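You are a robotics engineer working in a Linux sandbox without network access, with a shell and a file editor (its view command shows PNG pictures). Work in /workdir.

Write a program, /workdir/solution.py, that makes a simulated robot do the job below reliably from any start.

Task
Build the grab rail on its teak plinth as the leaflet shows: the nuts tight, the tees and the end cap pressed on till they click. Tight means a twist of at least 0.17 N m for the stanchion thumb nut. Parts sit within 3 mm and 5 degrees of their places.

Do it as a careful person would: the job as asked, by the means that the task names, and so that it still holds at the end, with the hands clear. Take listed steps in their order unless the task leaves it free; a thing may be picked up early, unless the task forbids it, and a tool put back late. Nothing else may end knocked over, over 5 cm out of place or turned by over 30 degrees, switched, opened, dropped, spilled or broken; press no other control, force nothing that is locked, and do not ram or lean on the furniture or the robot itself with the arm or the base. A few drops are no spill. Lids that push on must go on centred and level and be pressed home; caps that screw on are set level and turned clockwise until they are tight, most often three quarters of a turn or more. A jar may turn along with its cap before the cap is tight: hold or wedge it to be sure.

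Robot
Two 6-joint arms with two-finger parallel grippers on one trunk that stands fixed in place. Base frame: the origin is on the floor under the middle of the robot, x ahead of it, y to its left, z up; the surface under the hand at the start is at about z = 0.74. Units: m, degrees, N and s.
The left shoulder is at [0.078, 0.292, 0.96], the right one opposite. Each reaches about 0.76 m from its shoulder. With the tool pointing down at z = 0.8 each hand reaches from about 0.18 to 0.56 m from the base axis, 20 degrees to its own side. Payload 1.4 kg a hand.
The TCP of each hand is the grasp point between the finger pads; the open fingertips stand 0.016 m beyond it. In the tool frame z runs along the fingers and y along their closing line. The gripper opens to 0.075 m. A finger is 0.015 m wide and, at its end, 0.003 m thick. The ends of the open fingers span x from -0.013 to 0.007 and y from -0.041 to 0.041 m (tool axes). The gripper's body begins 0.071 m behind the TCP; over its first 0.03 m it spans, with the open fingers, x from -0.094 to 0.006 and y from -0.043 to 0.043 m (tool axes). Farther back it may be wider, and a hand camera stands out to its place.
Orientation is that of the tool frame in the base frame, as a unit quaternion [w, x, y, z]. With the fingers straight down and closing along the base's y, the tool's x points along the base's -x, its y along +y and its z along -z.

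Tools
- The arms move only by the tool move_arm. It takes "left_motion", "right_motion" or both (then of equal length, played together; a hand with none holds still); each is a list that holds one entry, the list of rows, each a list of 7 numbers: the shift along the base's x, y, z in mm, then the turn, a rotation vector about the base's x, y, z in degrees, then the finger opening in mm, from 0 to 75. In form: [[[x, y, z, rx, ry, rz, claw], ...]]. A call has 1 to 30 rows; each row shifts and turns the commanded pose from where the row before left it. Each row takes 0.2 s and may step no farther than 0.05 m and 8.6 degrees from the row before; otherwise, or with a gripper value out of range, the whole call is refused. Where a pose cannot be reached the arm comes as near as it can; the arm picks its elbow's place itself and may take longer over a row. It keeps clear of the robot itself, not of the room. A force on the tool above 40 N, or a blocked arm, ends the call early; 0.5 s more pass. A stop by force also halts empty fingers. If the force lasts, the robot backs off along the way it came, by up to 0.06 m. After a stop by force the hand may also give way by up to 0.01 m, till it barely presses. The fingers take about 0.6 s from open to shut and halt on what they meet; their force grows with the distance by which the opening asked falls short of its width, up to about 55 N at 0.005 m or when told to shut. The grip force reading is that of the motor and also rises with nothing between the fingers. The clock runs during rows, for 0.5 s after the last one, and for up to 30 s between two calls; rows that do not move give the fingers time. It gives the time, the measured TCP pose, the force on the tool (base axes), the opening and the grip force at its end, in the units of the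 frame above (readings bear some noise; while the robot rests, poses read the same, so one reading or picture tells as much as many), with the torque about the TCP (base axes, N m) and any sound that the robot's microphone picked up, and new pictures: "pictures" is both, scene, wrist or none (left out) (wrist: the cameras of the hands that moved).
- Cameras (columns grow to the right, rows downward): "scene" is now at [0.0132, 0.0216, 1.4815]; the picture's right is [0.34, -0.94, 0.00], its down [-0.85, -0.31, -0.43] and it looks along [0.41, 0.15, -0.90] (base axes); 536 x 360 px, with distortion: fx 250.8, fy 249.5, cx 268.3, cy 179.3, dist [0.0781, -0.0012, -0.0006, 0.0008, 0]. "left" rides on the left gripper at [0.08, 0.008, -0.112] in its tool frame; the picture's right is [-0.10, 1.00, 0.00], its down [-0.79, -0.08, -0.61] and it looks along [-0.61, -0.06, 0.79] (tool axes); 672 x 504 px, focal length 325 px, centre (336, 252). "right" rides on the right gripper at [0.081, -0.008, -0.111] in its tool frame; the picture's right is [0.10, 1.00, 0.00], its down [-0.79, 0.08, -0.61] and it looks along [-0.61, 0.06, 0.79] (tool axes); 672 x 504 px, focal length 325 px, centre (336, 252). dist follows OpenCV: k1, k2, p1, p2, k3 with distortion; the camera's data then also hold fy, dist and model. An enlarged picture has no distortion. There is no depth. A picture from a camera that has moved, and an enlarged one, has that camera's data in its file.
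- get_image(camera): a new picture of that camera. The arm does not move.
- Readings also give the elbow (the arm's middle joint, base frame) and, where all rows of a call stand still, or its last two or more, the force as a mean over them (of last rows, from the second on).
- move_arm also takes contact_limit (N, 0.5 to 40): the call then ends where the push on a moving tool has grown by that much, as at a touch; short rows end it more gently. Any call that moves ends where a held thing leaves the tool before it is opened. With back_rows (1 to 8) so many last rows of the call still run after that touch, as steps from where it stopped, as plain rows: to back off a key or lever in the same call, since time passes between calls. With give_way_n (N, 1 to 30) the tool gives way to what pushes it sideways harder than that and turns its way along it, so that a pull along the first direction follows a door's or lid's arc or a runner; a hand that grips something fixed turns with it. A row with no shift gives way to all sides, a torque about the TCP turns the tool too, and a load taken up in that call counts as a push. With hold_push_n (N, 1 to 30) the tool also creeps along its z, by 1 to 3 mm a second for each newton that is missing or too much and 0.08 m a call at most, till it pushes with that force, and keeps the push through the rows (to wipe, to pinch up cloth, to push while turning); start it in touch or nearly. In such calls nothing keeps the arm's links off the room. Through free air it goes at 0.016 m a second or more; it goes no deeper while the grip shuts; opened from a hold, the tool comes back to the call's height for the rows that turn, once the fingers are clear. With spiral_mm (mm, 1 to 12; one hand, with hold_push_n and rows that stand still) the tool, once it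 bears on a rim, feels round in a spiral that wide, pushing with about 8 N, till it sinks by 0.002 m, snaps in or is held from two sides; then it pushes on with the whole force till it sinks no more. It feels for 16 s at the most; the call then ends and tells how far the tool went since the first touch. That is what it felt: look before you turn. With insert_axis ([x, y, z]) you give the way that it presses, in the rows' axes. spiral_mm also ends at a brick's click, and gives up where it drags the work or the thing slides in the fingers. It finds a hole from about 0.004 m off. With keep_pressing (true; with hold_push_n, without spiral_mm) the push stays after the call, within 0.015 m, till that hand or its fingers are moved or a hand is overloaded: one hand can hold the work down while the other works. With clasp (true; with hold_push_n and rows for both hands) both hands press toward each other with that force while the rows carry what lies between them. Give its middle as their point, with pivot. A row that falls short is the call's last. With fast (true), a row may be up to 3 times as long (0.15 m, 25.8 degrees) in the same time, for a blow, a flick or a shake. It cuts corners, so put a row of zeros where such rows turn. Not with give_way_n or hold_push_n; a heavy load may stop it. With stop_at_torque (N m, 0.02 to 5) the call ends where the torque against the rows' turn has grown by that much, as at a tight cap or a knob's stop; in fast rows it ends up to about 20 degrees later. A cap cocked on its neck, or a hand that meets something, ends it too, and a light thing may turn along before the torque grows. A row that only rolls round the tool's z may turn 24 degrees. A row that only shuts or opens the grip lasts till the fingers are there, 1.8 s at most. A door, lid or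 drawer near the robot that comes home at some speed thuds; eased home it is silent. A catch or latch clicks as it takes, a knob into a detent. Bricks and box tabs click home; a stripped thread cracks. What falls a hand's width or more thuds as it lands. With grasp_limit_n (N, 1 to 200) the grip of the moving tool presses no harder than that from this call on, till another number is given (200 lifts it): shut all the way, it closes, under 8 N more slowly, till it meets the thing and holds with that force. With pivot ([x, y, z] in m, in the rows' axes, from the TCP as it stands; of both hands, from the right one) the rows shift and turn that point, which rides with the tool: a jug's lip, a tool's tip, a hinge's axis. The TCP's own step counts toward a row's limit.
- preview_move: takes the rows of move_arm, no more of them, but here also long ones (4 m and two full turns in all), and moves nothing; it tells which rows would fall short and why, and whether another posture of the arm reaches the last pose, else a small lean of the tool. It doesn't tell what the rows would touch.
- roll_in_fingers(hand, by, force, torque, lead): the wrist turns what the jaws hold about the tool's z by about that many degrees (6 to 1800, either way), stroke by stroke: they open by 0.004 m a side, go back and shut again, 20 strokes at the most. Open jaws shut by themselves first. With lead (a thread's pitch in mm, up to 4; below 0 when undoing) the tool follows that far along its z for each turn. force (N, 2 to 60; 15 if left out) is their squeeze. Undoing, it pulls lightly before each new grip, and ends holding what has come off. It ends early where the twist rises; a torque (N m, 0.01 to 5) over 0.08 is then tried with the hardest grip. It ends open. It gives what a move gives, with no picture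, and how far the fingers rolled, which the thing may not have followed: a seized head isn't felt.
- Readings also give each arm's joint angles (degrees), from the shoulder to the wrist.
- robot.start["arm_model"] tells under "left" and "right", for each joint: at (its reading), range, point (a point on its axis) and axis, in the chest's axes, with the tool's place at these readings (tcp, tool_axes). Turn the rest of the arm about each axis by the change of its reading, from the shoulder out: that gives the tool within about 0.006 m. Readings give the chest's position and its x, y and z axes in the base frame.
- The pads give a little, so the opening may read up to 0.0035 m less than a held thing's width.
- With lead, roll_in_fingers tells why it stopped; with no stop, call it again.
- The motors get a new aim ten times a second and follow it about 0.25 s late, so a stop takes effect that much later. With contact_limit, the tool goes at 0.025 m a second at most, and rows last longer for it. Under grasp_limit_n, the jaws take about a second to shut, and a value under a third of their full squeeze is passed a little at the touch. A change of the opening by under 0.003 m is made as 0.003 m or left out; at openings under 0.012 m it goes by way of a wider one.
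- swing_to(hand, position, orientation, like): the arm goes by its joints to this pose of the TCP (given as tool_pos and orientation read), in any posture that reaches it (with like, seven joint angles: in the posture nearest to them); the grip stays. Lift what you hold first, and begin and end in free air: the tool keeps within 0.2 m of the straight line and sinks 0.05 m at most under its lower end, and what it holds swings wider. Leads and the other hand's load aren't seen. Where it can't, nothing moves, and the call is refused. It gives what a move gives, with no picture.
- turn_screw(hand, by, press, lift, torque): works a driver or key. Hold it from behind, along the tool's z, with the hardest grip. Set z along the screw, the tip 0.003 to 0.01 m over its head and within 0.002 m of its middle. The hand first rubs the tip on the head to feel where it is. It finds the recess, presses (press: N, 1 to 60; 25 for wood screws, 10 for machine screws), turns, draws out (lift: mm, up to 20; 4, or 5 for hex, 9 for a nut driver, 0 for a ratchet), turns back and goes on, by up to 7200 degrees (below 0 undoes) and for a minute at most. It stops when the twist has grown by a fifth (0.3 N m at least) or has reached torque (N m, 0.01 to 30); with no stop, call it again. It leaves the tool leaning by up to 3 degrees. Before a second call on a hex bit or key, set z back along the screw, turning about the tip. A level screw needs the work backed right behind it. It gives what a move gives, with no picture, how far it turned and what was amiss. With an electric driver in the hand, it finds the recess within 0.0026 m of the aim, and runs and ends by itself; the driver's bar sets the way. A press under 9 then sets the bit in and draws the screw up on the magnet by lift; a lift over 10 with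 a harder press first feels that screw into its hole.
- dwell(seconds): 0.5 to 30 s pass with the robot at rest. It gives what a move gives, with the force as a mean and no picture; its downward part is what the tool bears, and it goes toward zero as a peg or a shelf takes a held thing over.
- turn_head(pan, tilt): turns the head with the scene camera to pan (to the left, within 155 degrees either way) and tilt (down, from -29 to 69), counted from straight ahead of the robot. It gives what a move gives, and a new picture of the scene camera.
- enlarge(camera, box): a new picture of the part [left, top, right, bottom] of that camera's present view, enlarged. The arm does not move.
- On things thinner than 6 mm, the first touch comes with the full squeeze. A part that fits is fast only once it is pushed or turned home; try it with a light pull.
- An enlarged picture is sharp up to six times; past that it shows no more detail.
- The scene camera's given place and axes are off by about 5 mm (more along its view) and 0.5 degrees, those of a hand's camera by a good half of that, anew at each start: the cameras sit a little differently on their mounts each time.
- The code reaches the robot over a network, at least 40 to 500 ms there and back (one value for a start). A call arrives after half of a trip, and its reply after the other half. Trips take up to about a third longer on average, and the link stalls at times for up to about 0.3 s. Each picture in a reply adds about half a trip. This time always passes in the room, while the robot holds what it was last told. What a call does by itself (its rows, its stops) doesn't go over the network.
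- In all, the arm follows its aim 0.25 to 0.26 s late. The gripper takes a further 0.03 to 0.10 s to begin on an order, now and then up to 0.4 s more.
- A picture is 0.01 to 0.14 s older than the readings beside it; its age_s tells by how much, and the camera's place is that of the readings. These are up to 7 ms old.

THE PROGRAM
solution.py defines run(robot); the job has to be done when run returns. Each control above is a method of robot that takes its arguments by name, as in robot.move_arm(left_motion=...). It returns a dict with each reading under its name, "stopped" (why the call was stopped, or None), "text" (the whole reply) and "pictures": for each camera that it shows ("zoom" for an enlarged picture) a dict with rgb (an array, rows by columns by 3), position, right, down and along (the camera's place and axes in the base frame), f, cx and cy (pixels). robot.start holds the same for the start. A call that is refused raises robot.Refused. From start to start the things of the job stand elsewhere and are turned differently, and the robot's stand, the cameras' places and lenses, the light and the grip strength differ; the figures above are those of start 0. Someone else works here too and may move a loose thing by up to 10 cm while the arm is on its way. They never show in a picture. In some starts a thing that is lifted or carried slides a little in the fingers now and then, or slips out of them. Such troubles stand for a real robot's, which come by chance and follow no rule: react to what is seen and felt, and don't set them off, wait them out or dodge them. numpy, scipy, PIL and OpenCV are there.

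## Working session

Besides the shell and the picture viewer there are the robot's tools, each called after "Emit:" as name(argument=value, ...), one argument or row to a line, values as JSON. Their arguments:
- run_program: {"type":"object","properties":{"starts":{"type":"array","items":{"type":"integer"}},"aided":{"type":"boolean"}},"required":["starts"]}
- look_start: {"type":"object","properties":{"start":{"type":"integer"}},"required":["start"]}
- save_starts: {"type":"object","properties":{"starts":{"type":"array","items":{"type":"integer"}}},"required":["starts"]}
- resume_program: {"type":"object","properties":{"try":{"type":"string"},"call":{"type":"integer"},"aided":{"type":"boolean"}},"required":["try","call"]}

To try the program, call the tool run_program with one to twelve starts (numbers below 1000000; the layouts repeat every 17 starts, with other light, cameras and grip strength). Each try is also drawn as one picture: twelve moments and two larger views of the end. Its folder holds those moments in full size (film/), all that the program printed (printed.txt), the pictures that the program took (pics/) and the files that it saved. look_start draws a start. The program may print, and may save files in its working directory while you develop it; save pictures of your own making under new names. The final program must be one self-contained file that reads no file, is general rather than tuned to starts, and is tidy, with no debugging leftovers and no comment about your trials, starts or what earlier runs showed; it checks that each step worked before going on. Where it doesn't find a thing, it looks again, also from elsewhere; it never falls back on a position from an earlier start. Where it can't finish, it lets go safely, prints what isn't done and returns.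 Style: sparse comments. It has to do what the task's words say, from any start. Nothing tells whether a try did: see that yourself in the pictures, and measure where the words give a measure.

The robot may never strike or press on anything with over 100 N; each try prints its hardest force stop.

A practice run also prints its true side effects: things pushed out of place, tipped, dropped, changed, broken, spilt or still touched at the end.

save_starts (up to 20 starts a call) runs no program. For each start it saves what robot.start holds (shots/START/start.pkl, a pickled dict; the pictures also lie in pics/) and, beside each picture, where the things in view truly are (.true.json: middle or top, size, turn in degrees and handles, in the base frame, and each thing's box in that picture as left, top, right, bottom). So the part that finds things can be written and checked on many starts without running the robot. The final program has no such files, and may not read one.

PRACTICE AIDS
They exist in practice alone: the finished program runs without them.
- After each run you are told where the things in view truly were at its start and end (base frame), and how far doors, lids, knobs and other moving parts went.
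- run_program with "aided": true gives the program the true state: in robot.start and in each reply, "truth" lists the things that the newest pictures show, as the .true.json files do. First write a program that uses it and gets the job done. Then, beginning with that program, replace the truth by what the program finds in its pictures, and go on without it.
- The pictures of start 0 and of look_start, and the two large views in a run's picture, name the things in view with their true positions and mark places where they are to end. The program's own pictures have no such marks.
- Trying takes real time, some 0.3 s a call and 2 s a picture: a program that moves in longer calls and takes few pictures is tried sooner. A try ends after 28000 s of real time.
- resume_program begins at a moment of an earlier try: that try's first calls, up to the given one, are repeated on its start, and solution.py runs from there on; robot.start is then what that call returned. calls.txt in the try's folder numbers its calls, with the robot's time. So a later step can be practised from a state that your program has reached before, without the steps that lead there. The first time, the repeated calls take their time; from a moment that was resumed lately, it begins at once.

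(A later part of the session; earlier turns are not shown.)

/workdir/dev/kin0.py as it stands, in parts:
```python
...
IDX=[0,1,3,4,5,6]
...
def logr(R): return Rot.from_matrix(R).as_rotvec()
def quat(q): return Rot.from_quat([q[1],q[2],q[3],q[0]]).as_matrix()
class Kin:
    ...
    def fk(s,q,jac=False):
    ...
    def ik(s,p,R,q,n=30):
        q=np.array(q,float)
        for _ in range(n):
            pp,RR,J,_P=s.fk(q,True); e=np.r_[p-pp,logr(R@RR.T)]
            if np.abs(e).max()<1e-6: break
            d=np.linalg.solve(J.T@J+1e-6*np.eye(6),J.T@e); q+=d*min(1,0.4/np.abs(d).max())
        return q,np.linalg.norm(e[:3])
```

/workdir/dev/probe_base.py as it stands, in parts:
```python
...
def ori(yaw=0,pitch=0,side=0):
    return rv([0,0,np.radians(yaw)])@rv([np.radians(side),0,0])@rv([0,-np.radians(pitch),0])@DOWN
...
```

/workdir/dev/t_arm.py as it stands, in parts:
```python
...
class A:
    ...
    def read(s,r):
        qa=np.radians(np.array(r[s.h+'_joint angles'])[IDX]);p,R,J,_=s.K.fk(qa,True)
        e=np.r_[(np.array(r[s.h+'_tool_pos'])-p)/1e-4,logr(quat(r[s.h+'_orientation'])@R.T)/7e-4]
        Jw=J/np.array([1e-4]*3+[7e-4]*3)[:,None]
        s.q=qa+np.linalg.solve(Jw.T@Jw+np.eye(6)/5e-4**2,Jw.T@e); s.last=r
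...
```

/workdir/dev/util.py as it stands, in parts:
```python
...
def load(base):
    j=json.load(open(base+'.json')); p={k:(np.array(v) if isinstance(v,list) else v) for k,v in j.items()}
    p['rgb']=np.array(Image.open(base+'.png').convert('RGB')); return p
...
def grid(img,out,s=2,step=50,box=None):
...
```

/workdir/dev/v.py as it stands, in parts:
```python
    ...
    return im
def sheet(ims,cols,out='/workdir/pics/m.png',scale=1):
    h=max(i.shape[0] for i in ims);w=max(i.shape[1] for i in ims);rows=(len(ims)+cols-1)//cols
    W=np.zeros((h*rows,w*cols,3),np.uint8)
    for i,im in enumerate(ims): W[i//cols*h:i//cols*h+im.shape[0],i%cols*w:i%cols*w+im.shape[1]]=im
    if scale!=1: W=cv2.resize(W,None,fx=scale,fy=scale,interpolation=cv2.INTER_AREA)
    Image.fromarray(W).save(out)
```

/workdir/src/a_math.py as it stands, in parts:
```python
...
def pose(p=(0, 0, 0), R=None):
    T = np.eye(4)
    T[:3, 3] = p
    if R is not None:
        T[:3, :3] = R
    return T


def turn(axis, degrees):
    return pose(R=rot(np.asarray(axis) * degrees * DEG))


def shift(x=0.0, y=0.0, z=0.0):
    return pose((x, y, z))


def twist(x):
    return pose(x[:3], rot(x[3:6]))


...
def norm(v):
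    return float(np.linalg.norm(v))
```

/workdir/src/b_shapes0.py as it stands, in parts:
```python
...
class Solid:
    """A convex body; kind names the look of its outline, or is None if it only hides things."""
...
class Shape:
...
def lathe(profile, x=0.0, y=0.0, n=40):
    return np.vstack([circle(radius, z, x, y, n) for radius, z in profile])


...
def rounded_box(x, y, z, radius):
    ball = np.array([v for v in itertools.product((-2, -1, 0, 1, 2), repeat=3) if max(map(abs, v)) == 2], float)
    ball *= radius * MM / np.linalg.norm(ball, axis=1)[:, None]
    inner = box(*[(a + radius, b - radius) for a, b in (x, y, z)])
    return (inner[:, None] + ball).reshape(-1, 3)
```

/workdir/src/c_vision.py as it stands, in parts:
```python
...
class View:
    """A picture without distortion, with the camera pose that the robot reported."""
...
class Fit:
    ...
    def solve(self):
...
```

View /workdir/start0/pics/000_scene.png

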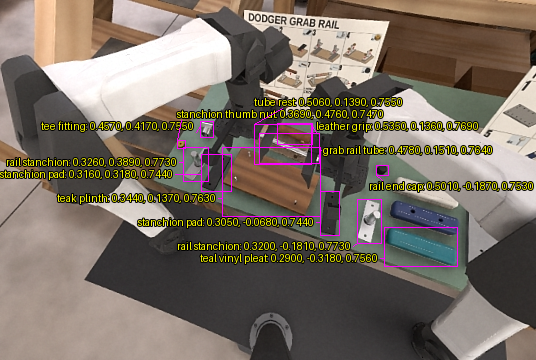

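View /workdir/pics/leaf0.png

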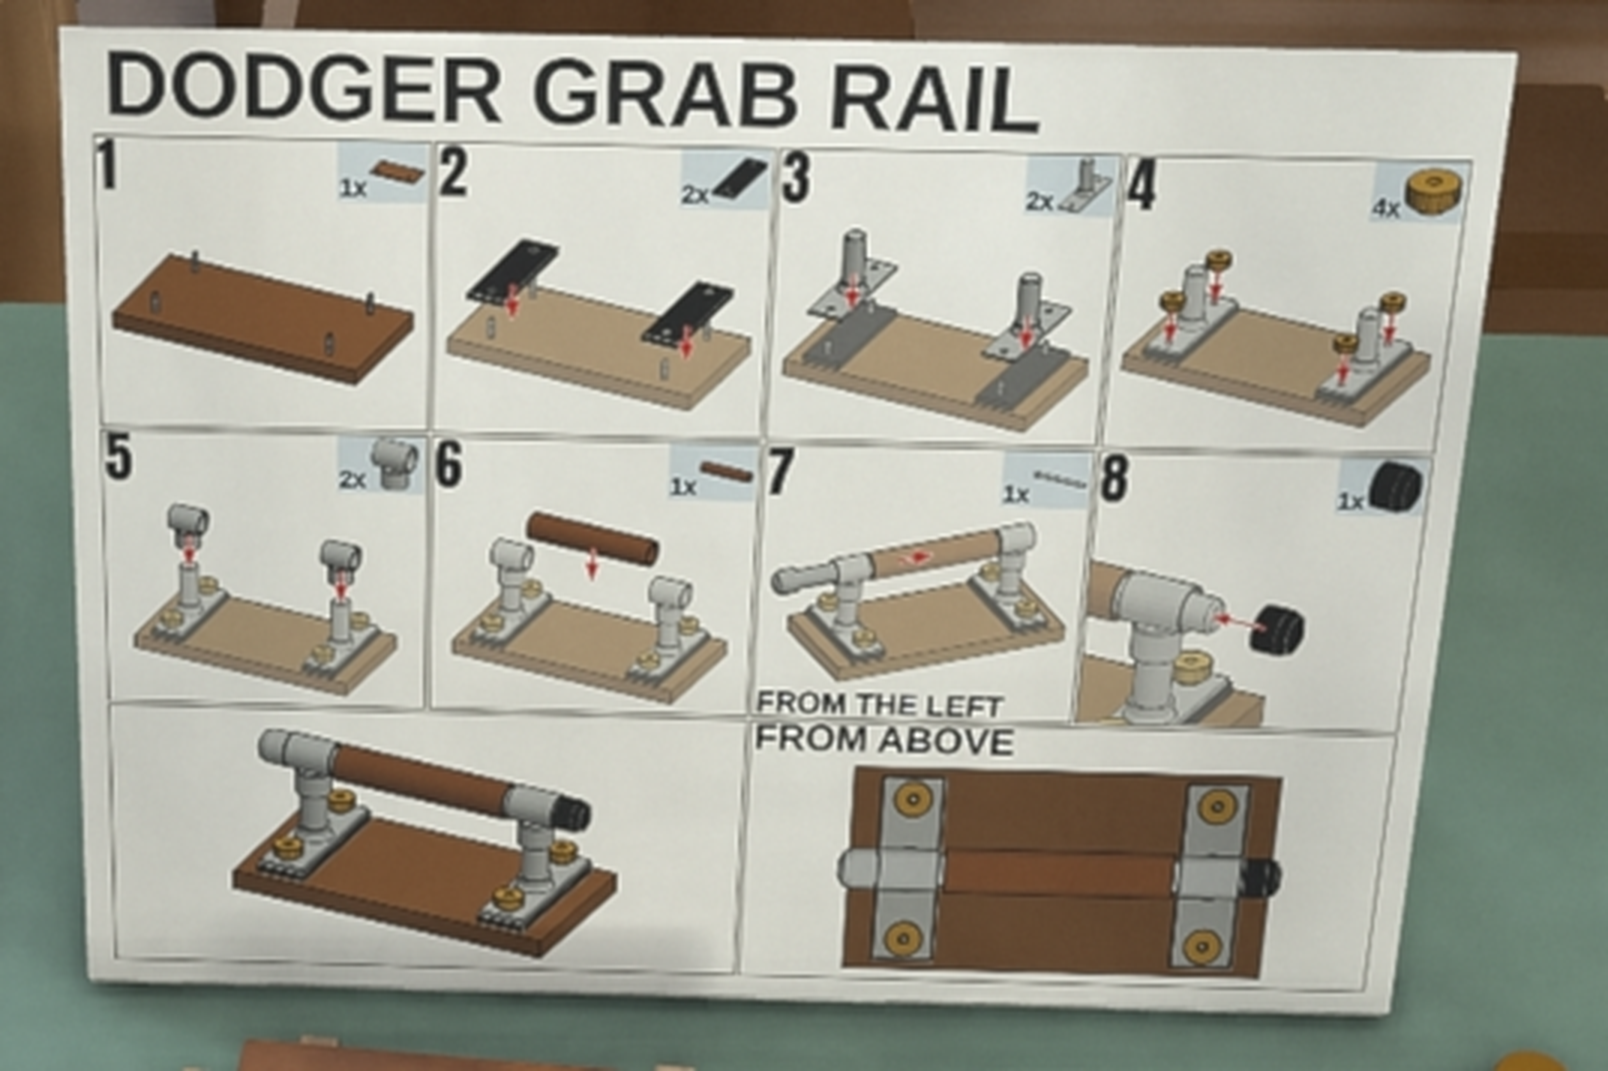

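```bash
cd /workdir && ls shots/1 shots/1/pics && cat shots/1/pics/*scene.true.json | head -c 2500; echo; cat runs/010_start8/printed.txt | head -50; ls runs/010_start8
```

```text
shots/1:
pics
start.pkl

shots/1/pics:
000_left.json
000_left.png
000_left.true.json
000_right.json
000_right.png
000_right.true.json
000_scene.json
000_scene.png
000_scene.true.json
{"time_s": 0.0, "things": [{"name": "teak plinth", "centre": [0.355, 0.025, 0.763], "size": [0.28, 0.144, 0.046], "yaw": -90.0, "tilt": 0, "foot_top_z": [0.74, 0.786], "box": [220, 176, 319, 228]}, {"name": "stanchion pad", "centre": [0.345, 0.222, 0.744], "size": [0.042, 0.132, 0.008], "yaw": -91.0, "tilt": 0, "foot_top_z": [0.74, 0.748], "box": [193, 181, 216, 223]}, {"name": "rail stanchion", "centre": [0.341, 0.292, 0.773], "size": [0.038, 0.128, 0.066], "yaw": -84.0, "tilt": 0, "foot_top_z": [0.74, 0.806], "box": [171, 182, 190, 221]}, {"name": "stanchion pad", "centre": [0.324, -0.204, 0.744], "size": [0.042, 0.132, 0.008], "yaw": -103.0, "tilt": 0, "foot_top_z": [0.74, 0.748], "box": [338, 195, 360, 241]}, {"name": "rail stanchion", "centre": [0.338, -0.282, 0.773], "size": [0.038, 0.128, 0.066], "yaw": -93.0, "tilt": 0, "foot_top_z": [0.74, 0.806], "box": [368, 195, 389, 237]}, {"name": "leather grip", "centre": [0.532, 0.015, 0.769], "size": [0.032, 0.032, 0.152], "yaw": 176.0, "tilt": 90, "foot_top_z": [0.752, 0.786], "box": [253, 142, 302, 156]}, {"name": "grab rail tube", "centre": [0.475, 0.027, 0.764], "size": [0.029, 0.029, 0.285], "yaw": 176.0, "tilt": 90, "foot_top_z": [0.748, 0.78], "box": [234, 156, 318, 174]}, {"name": "tee fitting", "centre": [0.57, 0.338, 0.755], "size": [0.04, 0.03, 0.05], "yaw": 41.0, "tilt": 90, "foot_top_z": [0.74, 0.77]}, {"name": "tee fitting", "centre": [0.445, -0.162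, 0.755], "size": [0.04, 0.03, 0.05], "yaw": -105.0, "tilt": 90, "foot_top_z": [0.74, 0.77], "box": [329, 169, 341, 187]}, {"name": "stanchion thumb nut", "centre": [0.445, 0.344, 0.747], "size": [0.025, 0.025, 0.014], "yaw": -58.0, "tilt": 0, "foot_top_z": [0.74, 0.754], "box": [168, 165, 177, 173]}, {"name": "stanchion thumb nut", "centre": [0.653, 0.214, 0.747], "size": [0.025, 0.025, 0.014], "yaw": -174.0, "tilt": 0, "foot_top_z": [0.74, 0.754]}, {"name": "stanchion thumb nut", "centre": [0.565, -0.311, 0.747], "size": [0.025, 0.025, 0.014], "yaw": 158.0, "tilt": 0, "foot_top_z": [0.74, 0.754]}, {"name": "stanchion thumb nut", "centre": [0.548, -0.124, 0.747], "size": [0.025, 0.025, 0.014], "yaw": -65.0, "tilt": 0, "foot_top_z": [0.74, 0.754], "box": [315, 148, 319, 155]}, {"name": "rail end cap", "centre": [0.442, -0.264, 0.753], "size": [0.029, 0.029, 0.026], "yaw": 65.0, "tilt": 0, "foot_top_z": [0.74, 0.765]}, {"name": "tube rest", "centre": [0.504, 0.017, 0.755], "size": [0.2, 0.104, 0.031], "yaw": -94.0, "tilt": 0, "foot_top_z": [0.74, 0.
first [-0.27  0.33 -0.23  0.12 -0.22 -0.13] [0.36 1.43 1.26 0.57]
[0.91 1.29 1.62] [ 0.1  -0.04  0.22  0.1   0.05  0.09] [0.13 0.49 0.5  0.3  0.3  0.02] [-0.39 -0.73 -0.58 -0.4  -0.28 -0.34]
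[1.63 0.81 0.5 ] [ 0.07 -0.03  0.08 -0.04 -0.01 -0.05] [0.07 0.49 0.38 0.28 0.3  0.2 ] [-0.34 -0.78 -0.59 -0.42 -0.28 -0.37]
[2.08 1.58 1.98] [-0.03 -0.12 -0.24  0.02 -0.01  0.02] [0.27 0.6  0.13 0.29 0.3  0.29] [-0.34 -0.78 -0.73 -0.43 -0.28 -0.37]
[3.43 0.62 1.3 ] [ 0.13  0.09 -0.13  0.09 -0.2  -0.05] [0.23 0.65 0.28 0.48 0.13 0.24] [-0.21 -0.9  -0.81 -0.29 -0.25 -0.32]
[0.76 1.88 1.21] [-0.13  0.26 -0.24  0.13  0.08  0.06] [0.15 0.51 0.2  0.51 0.18 0.23] [-0.2  -0.82 -0.66 -0.11 -0.26 -0.29]
[1.2  0.52 0.67] [-0.14  0.06 -0.07  0.19 -0.11 -0.03] [0.07 0.56 0.17 0.51 0.3  0.33] [-0.17 -0.78 -0.66 -0.14 -0.26 -0.1 ]
[1.38 0.78 0.86] [ 0.05 -0.13  0.09  0.07  0.03 -0.1 ] [0.18 0.62 0.23 0.51 0.32 0.33] [-0.17 -0.87 -0.65 -0.09 -0.25 -0.42]
[1.04 1.07 1.67] [ 0.11 -0.1   0.43 -0.51 -0.07  0.26] [0.18 0.62 0.28 0.2  0.32 0.2 ] [-0.1  -0.88 -0.39 -0.16 -0.32 -0.32]
time: 68.1
left_tool_pos: [0.3188, 0.1091, 0.7929]
left_orientation: [0.001, -0.002, 1.0, -0.001]
left_ft_force: [-0.1, -0.3, -1.3]
left_ft_torque: [0.02, -0.01, 0.02]
left_width: 0.0
left_gripper_force: 45.1
left_joint angles: [32.2, 31.1, 0.0, 109.9, 38.9, 90.0, 32.4]
left_elbow: [0.1921, 0.2169, 1.1862]
right_tool_pos: [0.3285, -0.3016, 0.961]
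right_orientation: [-0.002, 0.001, 1.0, -0.002]
right_ft_force: [-0.1, -0.1, 0.4]
right_ft_torque: [0.0, 0.0, 0.02]
right_width: 0.0749
right_gripper_force: 0.1
right_joint angles: [-0.2, 9.2, 0.0, 99.1, 72.0, 90.2, -0.1]
right_elbow: [0.1219, -0.3, 1.2211]
left joints allow a turn about the tool's z of: [160.0, -80.0]
chest position: [-0.0001, 0.0, 0.9599]
chest axes: [[1.0, 0.0, 0.0], [0.0, 1.0, 0.0], [0.0, 0.0, 1.0]]
head pan, tilt: [7.2, 64.8]
stopped in row 5 (left hand): the force on the tool changed by as much as was asked; the commanded pose now lies on the row's line, as far along as the tool got
[0.3176, 0.1099, 0.7933] [-1.5, 0.5, -0.2]
[ 0.03  0.07  0.73 -0.97 -0.11  0.03]
time: 74.3
left_tool_pos: [0.3191, 0.1092, 0.7794]
left_orientation: [-0.003, 0.001, 1.0, 0.002]
left_ft_force: [2.1, -1.5, 1.5]
left_ft_torque: [0.05, -0.01, -0.01]
left_width: 0.0
left_gripper_force: 46.2
left_joint angles: [32.2, 33.4, 0.0, 110.0, 37.0, 90.0, 32.1]
left_elbow: [0.1998, 0.2121, 1.1799]
right_tool_pos: [0.3285, -0.3016, 0.961]
right_orientation: [-0.002, 0.001, 1.0, -0.002]
right_ft_force: [0.4, -0.3, 0.0]
right_ft_torque: [0.01, -0.02, 0.01]
right_width: 0.0749
right_gripper_force: 0.1
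right_joint angles: [-0.2, 9.2, 0.0, 99.1, 72.0, 90.2, -0.1]
right_elbow: [0.1219, -0.3, 1.2211]
calls.txt
film
film.png
log.pkl
pics
printed.txt
solution.py
```

```bash
cd /workdir && cat > dev/bl.py <<'E'
exec(open('/workdir/dev/v.py').read())
sys.path.insert(0,'/workdir/dev')
from kin0 import Kin,IDX
PL=Shape([Solid(rounded_box((-72,72),(-140,140),(5,23),3.4),'warm')]+[Solid(lathe([(3.1,23),(3.1,44.6),(1.8,46)],a*50,b*100,16),'stud') for a in(-1,1) for b in(-1,1)])
for s in (8,14):
    st,log=pickle.load(open(f'/workdir/runs/010_start{s}/log.pkl','rb'))
    t=[t for t in st['truth'] if t['name']=='teak plinth'][0]; print(t)
    W=pose((t['centre'][0],t['centre'][1],.74))@turn(EZ,t['turn']+90 if 'turn' in t else t['yaw']+90)
    x=None;prev=None
    for j,sg,q,r in log:
        v=View(r['pictures']['left']); T0=inv(v.pose)@W
        f=Fit(lambda x:[(v,PL,inv(v.pose@twist(x))@W,[])],[.01]*3+[.05]*3,np.array([30,20,12,8,5,3,2,1.5,1])*MM,spacing=4)
        C=v.pose@twist(f.x)@shift(-.05*0,0,.137)
        d=gap(v.pose@shift(0,0,.137),C)
        print(j,sg,d[:3]*1e3,d[3:]/DEG,round(f.share,2))
E
python3 dev/bl.py
```

```text
{'name': 'teak plinth', 'centre': [0.319, 0.079, 0.763], 'size': [0.28, 0.144, 0.046], 'yaw': -90.0, 'tilt': 0, 'foot_top_z': [0.74, 0.786]}
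0 1 [-1.05 -1.26 -2.18] [-0.54 -3.26  0.26] 0.98
0 -1 [-0.45  0.37 -2.07] [-0.49 -3.33  0.57] 0.98
1 1 [-0.4   0.03 -2.07] [-0.48 -3.29  0.56] 0.98
1 -1 [-0.42 -0.26 -1.83] [-0.49 -3.27  0.52] 0.98
2 1 [-0.82 -0.2  -2.16] [-0.49 -3.22  0.47] 0.98
2 -1 [-0.54  0.07 -1.81] [-0.5  -3.23  0.5 ] 0.98
3 1 [-0.98 -0.06 -2.27] [-0.53 -3.29  0.46] 0.97
3 -1 [-0.37 -0.02 -1.94] [-0.5  -3.32  0.61] 0.98
4 1 [-0.38  0.39 -2.34] [-0.47 -3.27  0.55] 0.98
4 -1 [-0.75 -0.74 -1.86] [-0.45 -3.17  0.47] 0.98
5 1 [-0.68 -0.23 -2.12] [-0.51 -3.31  0.55] 0.98
5 -1 [-0.33  0.31 -2.19] [-0.61 -3.3   0.49] 0.98
{'name': 'teak plinth', 'centre': [0.353, 0.14, 0.763], 'size': [0.28, 0.144, 0.046], 'yaw': -89.0, 'tilt': 0, 'foot_top_z': [0.74, 0.786]}
0 1 [ 2.65 -3.53 -1.86] [ 2.48 -1.49 -2.43] 0.98
0 -1 [ 3.6  -0.63 -1.5 ] [ 2.43 -1.41 -1.89] 0.98
1 1 [ 3.33 -0.77 -1.99] [ 2.41 -1.4  -1.96] 0.98
1 -1 [ 3.66 -1.15 -0.97] [ 2.42 -1.54 -1.91] 0.98
2 1 [ 2.92 -0.54 -2.05] [ 2.36 -1.35 -1.96] 0.98
2 -1 [ 3.96 -0.57 -1.59] [ 2.3  -1.47 -1.97] 0.98
3 1 [ 2.06 -0.39 -1.33] [ 2.46 -1.08 -1.93] 0.98
3 -1 [ 3.45 -1.22 -1.93] [ 2.37 -1.37 -2.01] 0.98
4 1 [ 3.44 -1.54 -0.78] [ 2.72 -1.43 -2.27] 0.98
4 -1 [ 2.91 -2.52 -1.91] [ 2.32 -1.41 -2.17] 0.98
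5 1 [ 3.19 -1.87 -1.71] [ 2.36 -1.38 -2.06] 0.98
5 -1 [ 3.36 -0.78 -1.8 ] [ 2.3  -1.31 -2.22] 0.98
```

```bash
cd /workdir && cat > dev/lay.py <<'E'
import json,glob,numpy as np
def things(s):
    out={}
    for f in glob.glob(f'/workdir/shots/{s}/pics/*.true.json'):
        for t in json.load(open(f))['things']: out[(t['name'],tuple(t['centre']))]=t
    return list(out.values())
if __name__=='__main__':
  for s in range(17):
    T=things(s); o=f'{s:2d} '
    for n,k in (('teak plinth','P'),('stanchion pad','pad'),('rail stanchion','st'),('stanchion thumb nut','n'),('tee fitting','tee'),('rail end cap','cap'),('grab rail tube','tube'),('leather grip','gr')):
        o+=k+':'+' '.join(f"({t['centre'][0]*1000:.0f},{t['centre'][1]*1000:.0f}"+(f",{t['yaw']:.0f})" if k in('P','pad','st','tee','tube') else ')') for t in sorted(T,key=lambda t:-t['centre'][1]) if t['name']==n)+' '
    print(o)
E
python3 dev/lay.py
```

```text
 0 P:(344,137,-93) pad:(316,318,-91) (305,-68,-83) st:(326,389,-98) (320,-181,-92) n:(369,476) (510,339) (447,-77) (423,-134) tee:(457,417,96) (520,-40,25) cap:(501,-187) tube:(478,151,174) gr:(535,136) 
 1 P:(355,25,-90) pad:(345,222,-91) (324,-204,-103) st:(341,292,-84) (338,-282,-93) n:(445,344) (653,214) (548,-124) (565,-311) tee:(570,338,41) (445,-162,-105) cap:(442,-264) tube:(475,27,176) gr:(532,15) 
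 2 P:(254,108,-84) pad:(236,355,94) (228,-99,-79) st:(284,441,-65) (295,-171,-86) n:(421,395) (450,341) (419,-63) (504,-123) tee:(400,464,129) (461,-212,-176) cap:(333,-82) tube:(385,115,-179) gr:(443,108) 
 3 P:(331,89,-96) pad:(335,288,-86) (351,-129,-90) st:(407,361,83) (311,-215,86) n:(515,288) (454,288) (488,-105) (465,-162) tee:(551,231,-167) cap:(554,-75) tube:(472,70,-179) gr:(531,62) 
 4 P:(239,114,-100) pad:(245,312,-84) (240,-85,-93) st:(273,411,-117) (211,-161,-78) n:(397,345) (452,284) (471,-64) (436,-181) tee:(527,395,-28) (365,-103,-113) cap:(486,-157) tube:(398,153,178) gr:(456,143) 
 5 P:(416,147,-92) pad:(372,343,-85) (394,-58,-96) st:(418,409,-92) (362,-162,-108) n:(600,457) (609,-67) (584,-238) tee:(535,419,106) (504,-145,104) cap:(621,-1) tube:(536,205,-177) gr:(595,199) 
 6 P:(287,66,-84) pad:(280,275,-90) (305,-129,-92) st:(297,379,-148) (266,-196,-84) n:(478,359) (479,296) (460,-160) (545,-257) tee:(401,329,171) (474,-68,102) cap:(496,-233) tube:(423,127,176) gr:(481,115) 
 7 P:(429,27,-97) pad:(453,221,-91) (528,-174,-98) st:(410,319,124) (438,-248,-89) n:(646,255) (596,245) (759,-186) (458,-302) tee:(531,332,-27) (584,-270,-152) cap:(654,-191) tube:(564,37,179) gr:(622,28) 
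 8 P:(319,79,-90) pad:(328,295,-71) (274,-116,-94) st:(446,351,-7) (277,-188,-96) n:(531,299) (509,221) (468,-172) (456,-225) tee:(365,404,2) (382,-117,-25) cap:(404,-222) tube:(433,83,-180) gr:(491,75) 
 9 P:(258,73,-91) pad:(235,267,-79) (282,-112,-84) st:(206,356,-106) (216,-185,-99) n:(538,361) (439,263) (552,-173) (434,-187) tee:(356,292,107) (329,-199,80) cap:(445,-80) tube:(383,83,-180) gr:(441,75) 
10 P:(394,134,-91) pad:(392,329,-88) (425,-58,-103) st:(369,390,-92) (377,-137,-95) n:(399,448) (501,381) (586,-173) (424,-196) tee:(644,377,-53) (526,-175,11) cap:(597,-99) tube:(541,150,-178) gr:(599,144) 
11 P:(217,118,-87) pad:(224,321,-95) (208,-88,-91) st:(231,411,-93) (225,-175,71) n:(482,410) (442,314) (443,-139) (334,-142) tee:(410,430,44) (392,-48,-93) cap:(447,-25) tube:(358,163,-172) gr:(416,163) 
12 P:(381,47,-89) pad:(392,231,-89) (371,-190,-103) st:(406,345,93) (399,-283,-95) n:(358,284) (657,214) (610,-88) (582,-220) tee:(541,269,-113) (511,-206,-67) cap:(623,-168) tube:(514,79,174) gr:(571,64) 
13 P:(236,94,-90) pad:(230,275,-90) (216,-140,-87) st:(237,364,55) (260,-207,-96) n:(362,340) (489,292) (477,-48) (473,-155) tee:(401,415,-49) (345,-135,-128) cap:(526,-185) tube:(362,155,-171) gr:(420,156) 
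14 P:(353,140,-89) pad:(336,335,-96) (364,-69,-86) st:(465,403,-176) (316,-180,-86) n:(306,406) (565,274) (573,-41) (461,-137) tee:(551,406,129) (471,-195,90) cap:(511,-34) tube:(487,145,179) gr:(545,136) 
15 P:(410,135,94) pad:(422,320,-92) (368,-63,-102) st:(471,407,-109) (350,-143,-90) n:(360,471) (617,-115) (468,-186) tee:(682,329,32) (487,-101,-60) cap:(563,-51) tube:(541,141,178) gr:(599,131) 
16 P:(323,-28,-87) pad:(371,158,-89) (320,-232,-90) st:(335,242,119) (310,-314,-65) n:(505,-209) (624,-325) tee:(445,294,-80) (443,-321,-171) cap:(420,-209) tube:(462,-26,172) gr:(518,-42) 
```

```bash
cd /workdir && python3 - <<'E'
import pickle,numpy as np
st=pickle.load(open('shots/1/start.pkl','rb'))
print(st.keys())
import pprint
pprint.pprint(st['arm_model'],width=200,compact=True)
print(st['text'][-900:])
E
```

```text
dict_keys(['stopped', 'text', 'time', 'left_tool_pos', 'left_orientation', 'left_ft_force', 'left_ft_torque', 'left_width', 'left_gripper_force', 'left_joint angles', 'left_elbow', 'right_tool_pos', 'right_orientation', 'right_ft_force', 'right_ft_torque', 'right_width', 'right_gripper_force', 'right_joint angles', 'right_elbow', 'chest position', 'chest axes', 'head pan, tilt', 'pictures', 'arm_model'])
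{'left': {'at': [28.15, 10.34, 0.0, 89.78, 79.42, 90.4, 27.89],
          'axis': [[0.0, 0.0, -1.0], [0.4718, 0.8817, 0.0], [0.0, 0.0, 0.0], [0.4718, 0.8817, 0.0], [0.4718, 0.8817, 0.0], [0.8817, -0.4718, 0.0081], [-0.0104, -0.0023, 0.9999]],
          'point': [[0.06, 0.3, -0.0409], [0.0776, 0.2905, 0.0], [0.0776, 0.2905, 0.0], [0.1194, 0.2682, 0.2597], [0.3413, 0.1494, 0.2757], [0.3767, 0.1305, 0.2021], [0.3422, 0.1493, 0.1664]],
          'range': [[-148.0, 173.0], [-88.0, 118.0], [0.0, 0.0], [2.0, 175.0], [-88.0, 88.0], [2.0, 178.0], [-118.0, 118.0]],
          'slides': [False, False, False, False, False, False, False],
          'tcp': [0.2996, 0.1498, 0.035],
          'tool_axes': [[-0.9999, 0.0045, -0.0104], [0.0044, 1.0, 0.0024], [0.0104, 0.0023, -0.9999]]},
 'right': {'at': [29.6, 12.84, 0.0, 94.11, 72.73, 89.42, 29.36],
           'axis': [[0.0, 0.0, 1.0], [-0.494, 0.8695, 0.0], [0.0, 0.0, 0.0], [-0.494, 0.8695, 0.0], [-0.494, 0.8695, 0.0], [-0.8694, -0.494, -0.0056], [-0.0001, 0.0116, -0.9999]],
           'point': [[0.06, -0.3, -0.0409], [0.0774, -0.2901, 0.0], [0.0774, -0.2901, 0.0], [0.1284, -0.2611, 0.2574], [0.3474, -0.1367, 0.2434], [0.3821, -0.117, 0.1696], [0.3477, -0.1361, 0.1341]],
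           'range': [[-148.0, 173.0], [-88.0, 118.0], [0.0, 0.0], [2.0, 175.0], [-88.0, 88.0], [2.0, 178.0], [-118.0, 118.0]],
           'slides': [False, False, False, False, False, False, False],
           'tcp': [0.3037, -0.1348, 0.0031],
           'tool_axes': [[-1.0, -0.0043, 0.0001], [-0.0043, 0.9999, 0.0116], [-0.0001, 0.0116, -0.9999]]}}
time: 0.0
left_tool_pos: [0.2996, 0.1498, 0.995]
left_orientation: [0.005, 0.002, 1.0, 0.001]
left_ft_force: [0.3, 0.9, 0.8]
left_ft_torque: [-0.01, 0.01, -0.01]
left_width: 0.075
left_gripper_force: 0.0
left_joint angles: [28.1, 10.3, 0.0, 89.8, 79.4, 90.4, 27.9]
left_elbow: [0.1189, 0.268, 1.2199]
right_tool_pos: [0.3038, -0.1347, 0.9631]
right_orientation: [0.0, -0.003, 1.0, 0.006]
right_ft_force: [-0.5, -0.2, -0.7]
right_ft_torque: [0.02, -0.03, -0.01]
right_width: 0.075
right_gripper_force: 0.0
right_joint angles: [29.6, 12.8, 0.0, 94.1, 72.7, 89.4, 29.4]
right_elbow: [0.1281, -0.261, 1.217]
chest position: [-0.0001, 0.0, 0.9599]
chest axes: [[1.0, 0.0004, 0.0], [-0.0004, 1.0, 0.0], [0.0, 0.0, 1.0]]
head pan, tilt: [4.1, 61.2]
```

```bash
cd /workdir && cat > dev/t_arm2.py <<'E'
exec(open('/workdir/dev/probe_base.py').read())
np.set_printoptions(precision=2,suppress=True,linewidth=200)
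D=np.pi/180
BAND=np.array([.27,.68,.58,.48,.3,.42])*D
class A:
    def __init__(s,robot,h,log):
        s.r=robot;s.h=h;s.K=Kin(robot.start['arm_model'][h]);s.cmd=s.K.q0.copy();s.q=s.K.q0.copy();s.w=75;s.log=log
    def read(s,r,tag):
        qa=np.radians(np.array(r[s.h+'_joint angles'])[IDX]);p,R,J,_=s.K.fk(qa,True)
        e=np.r_[(np.array(r[s.h+'_tool_pos'])-p)/1e-4,logr(quat(r[s.h+'_orientation'])@R.T)/7e-4]
        Jw=J/np.array([1e-4]*3+[7e-4]*3)[:,None]
        s.q=qa+np.linalg.solve(Jw.T@Jw+np.eye(6)/5e-4**2,Jw.T@e); s.last=r
        s.log.append((s.h,tag,s.cmd.copy(),s.q.copy(),r))
    def swing(s,q):
        p,R=s.K.fk(q);x=Rot.from_matrix(R).as_quat()
        r=s.r.swing_to(hand=s.h,position=list(map(float,p)),orientation=[float(x[3]),*map(float,x[:3])]);s.cmd=q.copy();s.read(r,'swing');return r
    def send(s,qs,tag='',**k):
        rows=[];p0,R0=s.K.fk(s.cmd)
        for q in qs:
            p,R=s.K.fk(q);rows.append(list(map(float,np.r_[(p-p0)*1e3,logr(R@R0.T)/D,s.w])));p0,R0=p,R
        r=s.r.move_arm(**{s.h+'_motion':[rows]},**k);s.cmd=qs[-1].copy();s.read(r,tag)
        if r['stopped']: print(tag,r['stopped'])
        return r
    def ramp(s,c,n,tag='',**k):
        return s.send([s.cmd+(c-s.cmd)*(i+1)/n for i in range(n)],tag,**k)
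def run(robot):
    log=[]
    a=A(robot,'left',log);b=A(robot,'right',log)
    b.swing(b.K.ik(np.array([.33,-.3,.96]),ori(0),b.q)[0])
    c=np.array([t_['centre'] for t_ in robot.start['truth'] if t_['name']=='teak plinth'][0])
    P0=np.array([c[0]+.03,c[1]+.04,.88]); q0=a.K.ik(P0,ori(0,-10),a.q)[0]
    print(a.swing(q0)['text'][-300:])
    sg=np.array([1,1,-1,-1,1,1])
    for d in [1]*6+[-1]*12+[1]*12:
        a.ramp(a.cmd+d*sg*.25*D,1,'loop',pictures='wrist')
    rng=np.random.default_rng(0)
    for i in range(18):
        qt=a.K.ik(P0+rng.normal(size=3)*.002,ori(rng.normal()*.5,-10),a.q)[0]
        if i%3==0:
            e=qt-a.q; s_=np.sign(e); c0=a.q+s_*BAND*.8
            a.send([c0]+[c0+(qt+s_*BAND-c0)*k/4 for k in range(1,5)],'jump',pictures='wrist')
        elif i%3==1:
            a.send([qt-sg*(BAND+.8*D)]*2+[qt+sg*(BAND-k*D) for k in(.8,.5,.3,.15,.05,0)],'side',pictures='wrist')
        else:
            a.send([qt+sg*BAND*m*(-1)**k for k,m in enumerate(np.linspace(2,.6,10)) for _ in range(2)]+[qt],'dither',pictures='wrist')
        print(log[-1][1],(qt-a.q)/D,np.linalg.norm(a.K.fk(qt)[0]-a.K.fk(a.q)[0])*1e3)
    a.ramp(a.cmd,10,'still',pictures='wrist')
    a.w=0
    P1=np.array([c[0],c[1]+.03,.80]); a.ramp(a.K.ik(P1,ori(0),a.q)[0],8)
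    for z in np.r_[np.arange(.79,.765,-.003),np.arange(.76,.735,-.005)]:
        P1[2]=z; r=a.ramp(a.K.ik(P1,ori(0),a.q)[0],2,'press')
        print(round(z,3),r['left_tool_pos'],r['left_ft_force'])
        if r['stopped']: break
    P1[2]=.86;a.ramp(a.K.ik(P1,ori(0),a.q)[0],8)
    pickle.dump((robot.start,log),open('log.pkl','wb'))
E
cp dev/t_arm2.py solution.py
```

```text
(no output)
```

Emit:
run_program(
  starts=[8,14],
  aided=true,
)

```text
start 8: the program ran to its end; ended at 112 s after 68 calls; force stops 0; side effects: none; picture: runs/011_start8/film.png
truly, at the start (base frame, m): teak plinth middle [0.319, 0.079, 0.763], turned -90.0 degrees; stanchion pad middle [0.328, 0.295, 0.744], turned -71.0 degrees; rail stanchion middle [0.446, 0.351, 0.773], turned -7.0 degrees; stanchion pad middle [0.274, -0.116, 0.744], turned -94.0 degrees; rail stanchion middle [0.277, -0.188, 0.773], turned -96.0 degrees; leather grip middle [0.491, 0.075, 0.769], turned -180.0 degrees; grab rail tube middle [0.433, 0.083, 0.764], turned -180.0 degrees; tee fitting middle [0.365, 0.404, 0.755], turned 2.0 degrees; tee fitting middle [0.382, -0.117, 0.755], turned -25.0 degrees; stanchion thumb nut middle [0.509, 0.221, 0.747], turned 136.0 degrees; stanchion thumb nut middle [0.531, 0.299, 0.747], turned -172.0 degrees; stanchion thumb nut middle [0.468, -0.172, 0.747], turned -165.0 degrees; stanchion thumb nut middle [0.456, -0.225, 0.747], turned -169.0 degrees; rail end cap middle [0.404, -0.222, 0.753], turned -78.0 degrees; tube rest middle [0.462, 0.075, 0.755], turned -90.0 degrees; blue vinyl bolster middle [0.325, -0.368, 0.759], turned 0.0 degrees
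truly, at the end (base frame, m): teak plinth middle [0.319, 0.079, 0.763], turned -90.0 degrees; stanchion pad middle [0.328, 0.295, 0.744], turned -71.0 degrees; rail stanchion middle [0.446, 0.351, 0.773], turned -7.0 degrees; stanchion pad middle [0.274, -0.116, 0.744], turned -94.0 degrees; rail stanchion middle [0.277, -0.188, 0.773], turned -96.0 degrees; leather grip middle [0.491, 0.075, 0.769], turned -180.0 degrees; grab rail tube middle [0.433, 0.083, 0.764], turned -180.0 degrees; tee fitting middle [0.365, 0.404, 0.755], turned 2.0 degrees; tee fitting middle [0.382, -0.117, 0.755], turned -25.0 degrees; stanchion thumb nut middle [0.509, 0.221, 0.747], turned 136.0 degrees; stanchion thumb nut middle [0.531, 0.299, 0.747], turned -172.0 degrees; stanchion thumb nut middle [0.468, -0.172, 0.747], turned -165.0 degrees; stanchion thumb nut middle [0.456, -0.225, 0.747], turned -169.0 degrees; rail end cap middle [0.404, -0.222, 0.753], turned -78.0 degrees; tube rest middle [0.462, 0.075, 0.755], turned -90.0 degrees; blue vinyl bolster middle [0.325, -0.368, 0.759], turned 0.0 degrees
_ft_torque: [0.02, 0.02, 0.01]
right_width: 0.0749
right_gripper_force: 0.2
right_joint angles: [0.2, 10.0, 0.0, 98.6, 71.9, 90.0, 0.2]
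right_elbow: [0.1259, -0.3, 1.22]
chest position: [-0.0001, 0.0, 0.9599]
chest axes: [[1.0, 0.0, 0.0], [0.0, 1.0, 0.0], [0.0, 0.0, 1.0]]
head pan, tilt: [7.2, 64.8]
jump [-0.08  0.09 -0.38  0.2  -0.19  0.04] 1.47742564920746
side [-0.02 -0.19  0.36 -0.01 -0.22  0.05] 1.5801516147670915
dither [-0.   -0.01 -0.52  0.01  0.06 -0.04] 3.058660305507698
jump [-0.05  0.07 -0.26  0.11  0.04  0.3 ] 1.1166582712315316
side [ 0.08 -0.08  0.08  0.58  0.2   0.14] 2.778713803765363
dither [-0.02 -0.16  0.15 -0.26 -0.14 -0.21] 0.5018432821863532
jump [ 0.08  0.06 -0.27 -0.18  0.14  0.13] 2.014812418277319
side [-0.08  0.33 -0.46  0.29  0.05 -0.1 ] 1.0132330978026702
dither [ 0.03 -0.07 -0.21  0.17  0.07  0.2 ] 1.3178800730178715
jump [-0.05  0.03 -0.14 -0.05  0.01  0.11] 1.0113208166384615
side [ 0.03  0.04 -0.24  0.32  0.02 -0.04] 0.8839932333411916
dither [-0.   -0.04 -0.22 -0.07  0.04 -0.1 ] 1.6249369030714136
jump [ 0.05  0.22 -0.59  0.67  0.09  0.07] 1.3342112217613629
side [ 0.03  0.   -0.15  0.71  0.14 -0.24] 2.535775273020797
dither [ 0.03  0.33 -0.6   0.14  0.21 -0.11] 2.0997832092837707
jump [ 0.13  0.09 -0.61  0.02  0.11  0.12] 3.144861886212091
side [-0.08  0.3  -0.64  0.46 -0.07 -0.05] 1.4213697886254082
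dither [ 0.07  0.13 -0.53  0.3   0.1   0.21] 1.79431427382062
0.79 [0.3208, 0.1071, 0.7954] [0.2, 0.1, 2.2]
0.787 [0.3198, 0.1078, 0.7911] [0.3, -0.2, 2.4]
0.784 [0.3199, 0.1081, 0.7884] [0.2, -0.3, 2.8]
0.781 [0.3202, 0.1079, 0.7851] [0.3, 0.6, 2.3]
0.778 [0.3199, 0.1077, 0.7815] [2.0, -0.1, 1.0]
0.775 [0.3202, 0.1076, 0.7791] [-0.4, 0.3, 2.6]
0.772 [0.3202, 0.1075, 0.7791] [-0.8, 1.1, 3.9]
0.769 [0.3202, 0.1075, 0.779] [-0.5, 1.0, 5.2]
0.766 [0.3202, 0.1075, 0.7789] [-1.8, 1.2, 8.4]
0.76 [0.3201, 0.1074, 0.7788] [-0.6, 1.5, 11.6]
0.755 [0.3201, 0.1075, 0.7786] [-1.5, 1.8, 15.3]
0.75 [0.3202, 0.1076, 0.7785] [-2.3, 2.9, 17.3]
0.745 [0.3202, 0.1076, 0.7784] [-3.8, 3.6, 20.9]
0.74 [0.3202, 0.1076, 0.7783] [-3.4, 3.7, 24.6]
0.735 [0.3203, 0.1076, 0.7782] [-3.0, 3.9, 28.1]

start 14: the program ran to its end; ended at 100 s after 68 calls; force stops 0; side effects: none; picture: runs/011_start14/film.png
truly, at the start (base frame, m): teak plinth middle [0.353, 0.14, 0.763], turned -89.0 degrees; stanchion pad middle [0.336, 0.335, 0.744], turned -96.0 degrees; rail stanchion middle [0.465, 0.403, 0.773], turned -176.0 degrees; stanchion pad middle [0.364, -0.069, 0.744], turned -86.0 degrees; rail stanchion middle [0.316, -0.18, 0.773], turned -86.0 degrees; leather grip middle [0.545, 0.136, 0.769], turned 179.0 degrees; grab rail tube middle [0.487, 0.145, 0.764], turned 179.0 degrees; tee fitting middle [0.551, 0.406, 0.755], turned 129.0 degrees; tee fitting middle [0.471, -0.195, 0.755], turned 90.0 degrees; stanchion thumb nut middle [0.565, 0.274, 0.747], turned 86.0 degrees; stanchion thumb nut middle [0.306, 0.406, 0.747], turned -57.0 degrees; stanchion thumb nut middle [0.461, -0.137, 0.747], turned -117.0 degrees; stanchion thumb nut middle [0.573,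 -0.041, 0.747], turned -22.0 degrees; rail end cap middle [0.511, -0.034, 0.753], turned -127.0 degrees; tube rest middle [0.516, 0.136, 0.755], turned -91.0 degrees; teal vinyl pleat middle [0.29, -0.318, 0.756], turned 0.0 degrees
truly, at the end (base frame, m): teak plinth middle [0.353, 0.14, 0.763], turned -89.0 degrees; stanchion pad middle [0.336, 0.335, 0.744], turned -96.0 degrees; rail stanchion middle [0.465, 0.403, 0.773], turned -176.0 degrees; stanchion pad middle [0.364, -0.069, 0.744], turned -86.0 degrees; rail stanchion middle [0.316, -0.18, 0.773], turned -86.0 degrees; leather grip middle [0.545, 0.136, 0.769], turned 179.0 degrees; grab rail tube middle [0.487, 0.145, 0.764], turned 179.0 degrees; tee fitting middle [0.551, 0.406, 0.755], turned 129.0 degrees; tee fitting middle [0.471, -0.195, 0.755], turned 90.0 degrees; stanchion thumb nut middle [0.565, 0.274, 0.747], turned 86.0 degrees; stanchion thumb nut middle [0.306, 0.406, 0.747], turned -57.0 degrees; stanchion thumb nut middle [0.461, -0.137, 0.747], turned -117.0 degrees; stanchion thumb nut middle [0.573, -0.041, 0.747], turned -22.0 degrees; rail end cap middle [0.511, -0.034, 0.753], turned -127.0 degrees; tube rest middle [0.516, 0.136, 0.755], turned -91.0 degrees; blue vinyl bolster middle [0.375, -0.318, 0.759], turned 0.0 degrees
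.06, 0.03, -0.01]
right_width: 0.075
right_gripper_force: 0.0
right_joint angles: [0.2, 9.8, 0.0, 98.6, 71.7, 90.3, 0.1]
right_elbow: [0.1249, -0.2999, 1.2201]
chest position: [-0.0001, -0.0001, 0.96]
chest axes: [[1.0, -0.0001, 0.0], [0.0001, 1.0, 0.0], [0.0, 0.0, 1.0]]
head pan, tilt: [15.7, 62.9]
jump [-0.01 -0.19 -0.08 -0.18 -0.09  0.09] 1.797508093263355
side [ 0.1  -0.11  0.22 -0.05  0.26 -0.21] 0.9401874603835667
dither [-0.09 -0.14 -0.09  0.05  0.1  -0.11] 1.5001396710136532
jump [ 0.03 -0.07 -0.29  0.33  0.04  0.28] 1.7297868223221937
side [-0.04 -0.08  0.2   0.12  0.19 -0.13] 1.6418213328175928
dither [-0.06 -0.14 -0.01 -0.21 -0.08 -0.07] 1.2656465781304103
jump [-0.02 -0.25  0.23 -0.35  0.18  0.26] 0.8513100630386619
side [-0.   -0.03  0.06  0.09  0.12 -0.34] 0.9334086279837784
dither [-0.05 -0.04  0.12 -0.19 -0.03  0.16] 0.4654554401564414
jump [-0.15 -0.2  -0.12  0.3  -0.1  -0.02] 2.049913716593604
side [-0.   -0.19  0.15  0.46  0.12 -0.05] 2.697422587191214
dither [-0.08  0.15 -0.33 -0.04 -0.02 -0.1 ] 1.7272433506784926
jump [-0.   -0.01 -0.   -0.11 -0.03 -0.2 ] 0.45693364380841417
side [ 0.01 -0.16  0.3   0.32  0.22 -0.18] 2.783023684890528
dither [-0.13 -0.3   0.   -0.04 -0.01 -0.22] 1.958014484791756
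jump [-0.21 -0.26  0.77 -0.48  0.07 -0.38] 2.73463349136099
side [-0.05 -0.65  0.89 -0.18  0.16 -0.17] 3.150319677295422
dither [-0.09 -0.16  0.26 -0.17  0.04 -0.05] 0.7988987909461723
0.79 [0.3563, 0.1681, 0.7954] [1.3, -0.2, 1.2]
0.787 [0.3558, 0.1681, 0.7923] [0.3, 1.1, 2.4]
0.784 [0.3562, 0.1677, 0.789] [0.0, -0.2, 1.8]
0.781 [0.3566, 0.1676, 0.7853] [0.5, 0.3, 1.6]
0.778 [0.3556, 0.1682, 0.7825] [0.5, 0.0, 1.9]
0.775 [0.3562, 0.168, 0.7803] [0.9, 0.1, 1.6]
0.772 [0.3558, 0.1677, 0.7786] [0.8, 0.8, 5.9]
0.769 [0.3559, 0.1678, 0.7785] [-0.3, 2.0, 5.1]
0.766 [0.356, 0.1678, 0.7783] [-1.4, 0.7, 7.3]
0.76 [0.356, 0.1676, 0.7781] [-1.0, 1.4, 10.5]
0.755 [0.356, 0.1677, 0.7777] [-1.9, 1.1, 12.8]
0.75 [0.356, 0.1679, 0.7775] [-2.5, 2.1, 17.6]
0.745 [0.356, 0.168, 0.7772] [-4.3, 2.7, 19.1]
0.74 [0.356, 0.1676, 0.7767] [-3.8, 1.9, 22.7]
0.735 [0.3559, 0.1674, 0.7765] [-3.2, 2.4, 25.4]
```

```bash
cd /workdir && cat > dev/an2.py <<'E'
exec(open('/workdir/dev/v.py').read())
sys.path.insert(0,'/workdir/dev')
from kin0 import Kin,IDX
import matplotlib; matplotlib.use('Agg'); import matplotlib.pyplot as plt
PL=Shape([Solid(rounded_box((-72,72),(-140,140),(5,23),3.4),'warm')]+[Solid(lathe([(3.1,23),(3.1,44.6),(1.8,46)],a*50,b*100,16),'stud') for a in(-1,1) for b in(-1,1)])
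fig,ax=plt.subplots(4,6,figsize=(20,11))
for k,s in enumerate((8,14)):
    st,log=pickle.load(open(f'/workdir/runs/011_start{s}/log.pkl','rb'))
    t=[t for t in st['truth'] if t['name']=='teak plinth'][0]
    W=pose((t['centre'][0],t['centre'][1],.74))@turn(EZ,t['yaw']+90)
    K=Kin(st['arm_model']['left']); M=inv(pose(K.p,K.R))@View(st['pictures']['left']).pose
    rows=[];A=[];B=[]
    for h,tag,cmd,q,r in log:
        if h!='left': continue
        J=K.fk(q,True)[2]; A.append(cmd-q); B.append(J.T@np.r_[r['left_ft_force'],r['left_ft_torque']])
        if 'left' not in r['pictures']: continue
        v=View(r['pictures']['left'])
        f=Fit(lambda x:[(v,PL,inv(v.pose@twist(x))@W,[])],[.01]*3+[.05]*3,np.array([30,20,12,8,5,3,2,1.5,1])*MM,spacing=4)
        T=v.pose@twist(f.x)@inv(M); qt,e=K.ik(T[:3,3],T[:3,:3],q)
        rows.append(np.r_[cmd,q,qt])
    R=np.array(rows)/DEG; A=np.array(A);B=np.array(B)
    print('K',[round(np.polyfit(A[:,j],B[:,j],1)[0],1) for j in range(6)],'off deg',[round(np.polyfit(B[:,j],A[:,j],1)[1]/DEG,2) for j in range(6)],[round(np.corrcoef(A[:,j],B[:,j])[0,1],2) for j in range(6)])
    for j in range(6):
        a=ax[2*k,j]; a.plot(R[:,j]-R[0,j],'k.-'); a.plot(R[:,6+j]-R[0,j],'b.-'); d=R[:,12+j]-R[:,6+j]; a.plot(d-np.median(d),'r.-'); a.grid()
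        ax[2*k+1,j].plot(A[:-17,j]/DEG,B[:-17,j],'.')
plt.tight_layout();plt.savefig('/workdir/pics/m.png',dpi=80)
E
python3 dev/an2.py
```

```text
Traceback (most recent call last):
  File "/workdir/dev/an2.py", line 4, in <module>
    import matplotlib; matplotlib.use('Agg'); import matplotlib.pyplot as plt
    ^^^^^^^^^^^^^^^^^
ModuleNotFoundError: No module named 'matplotlib'
```

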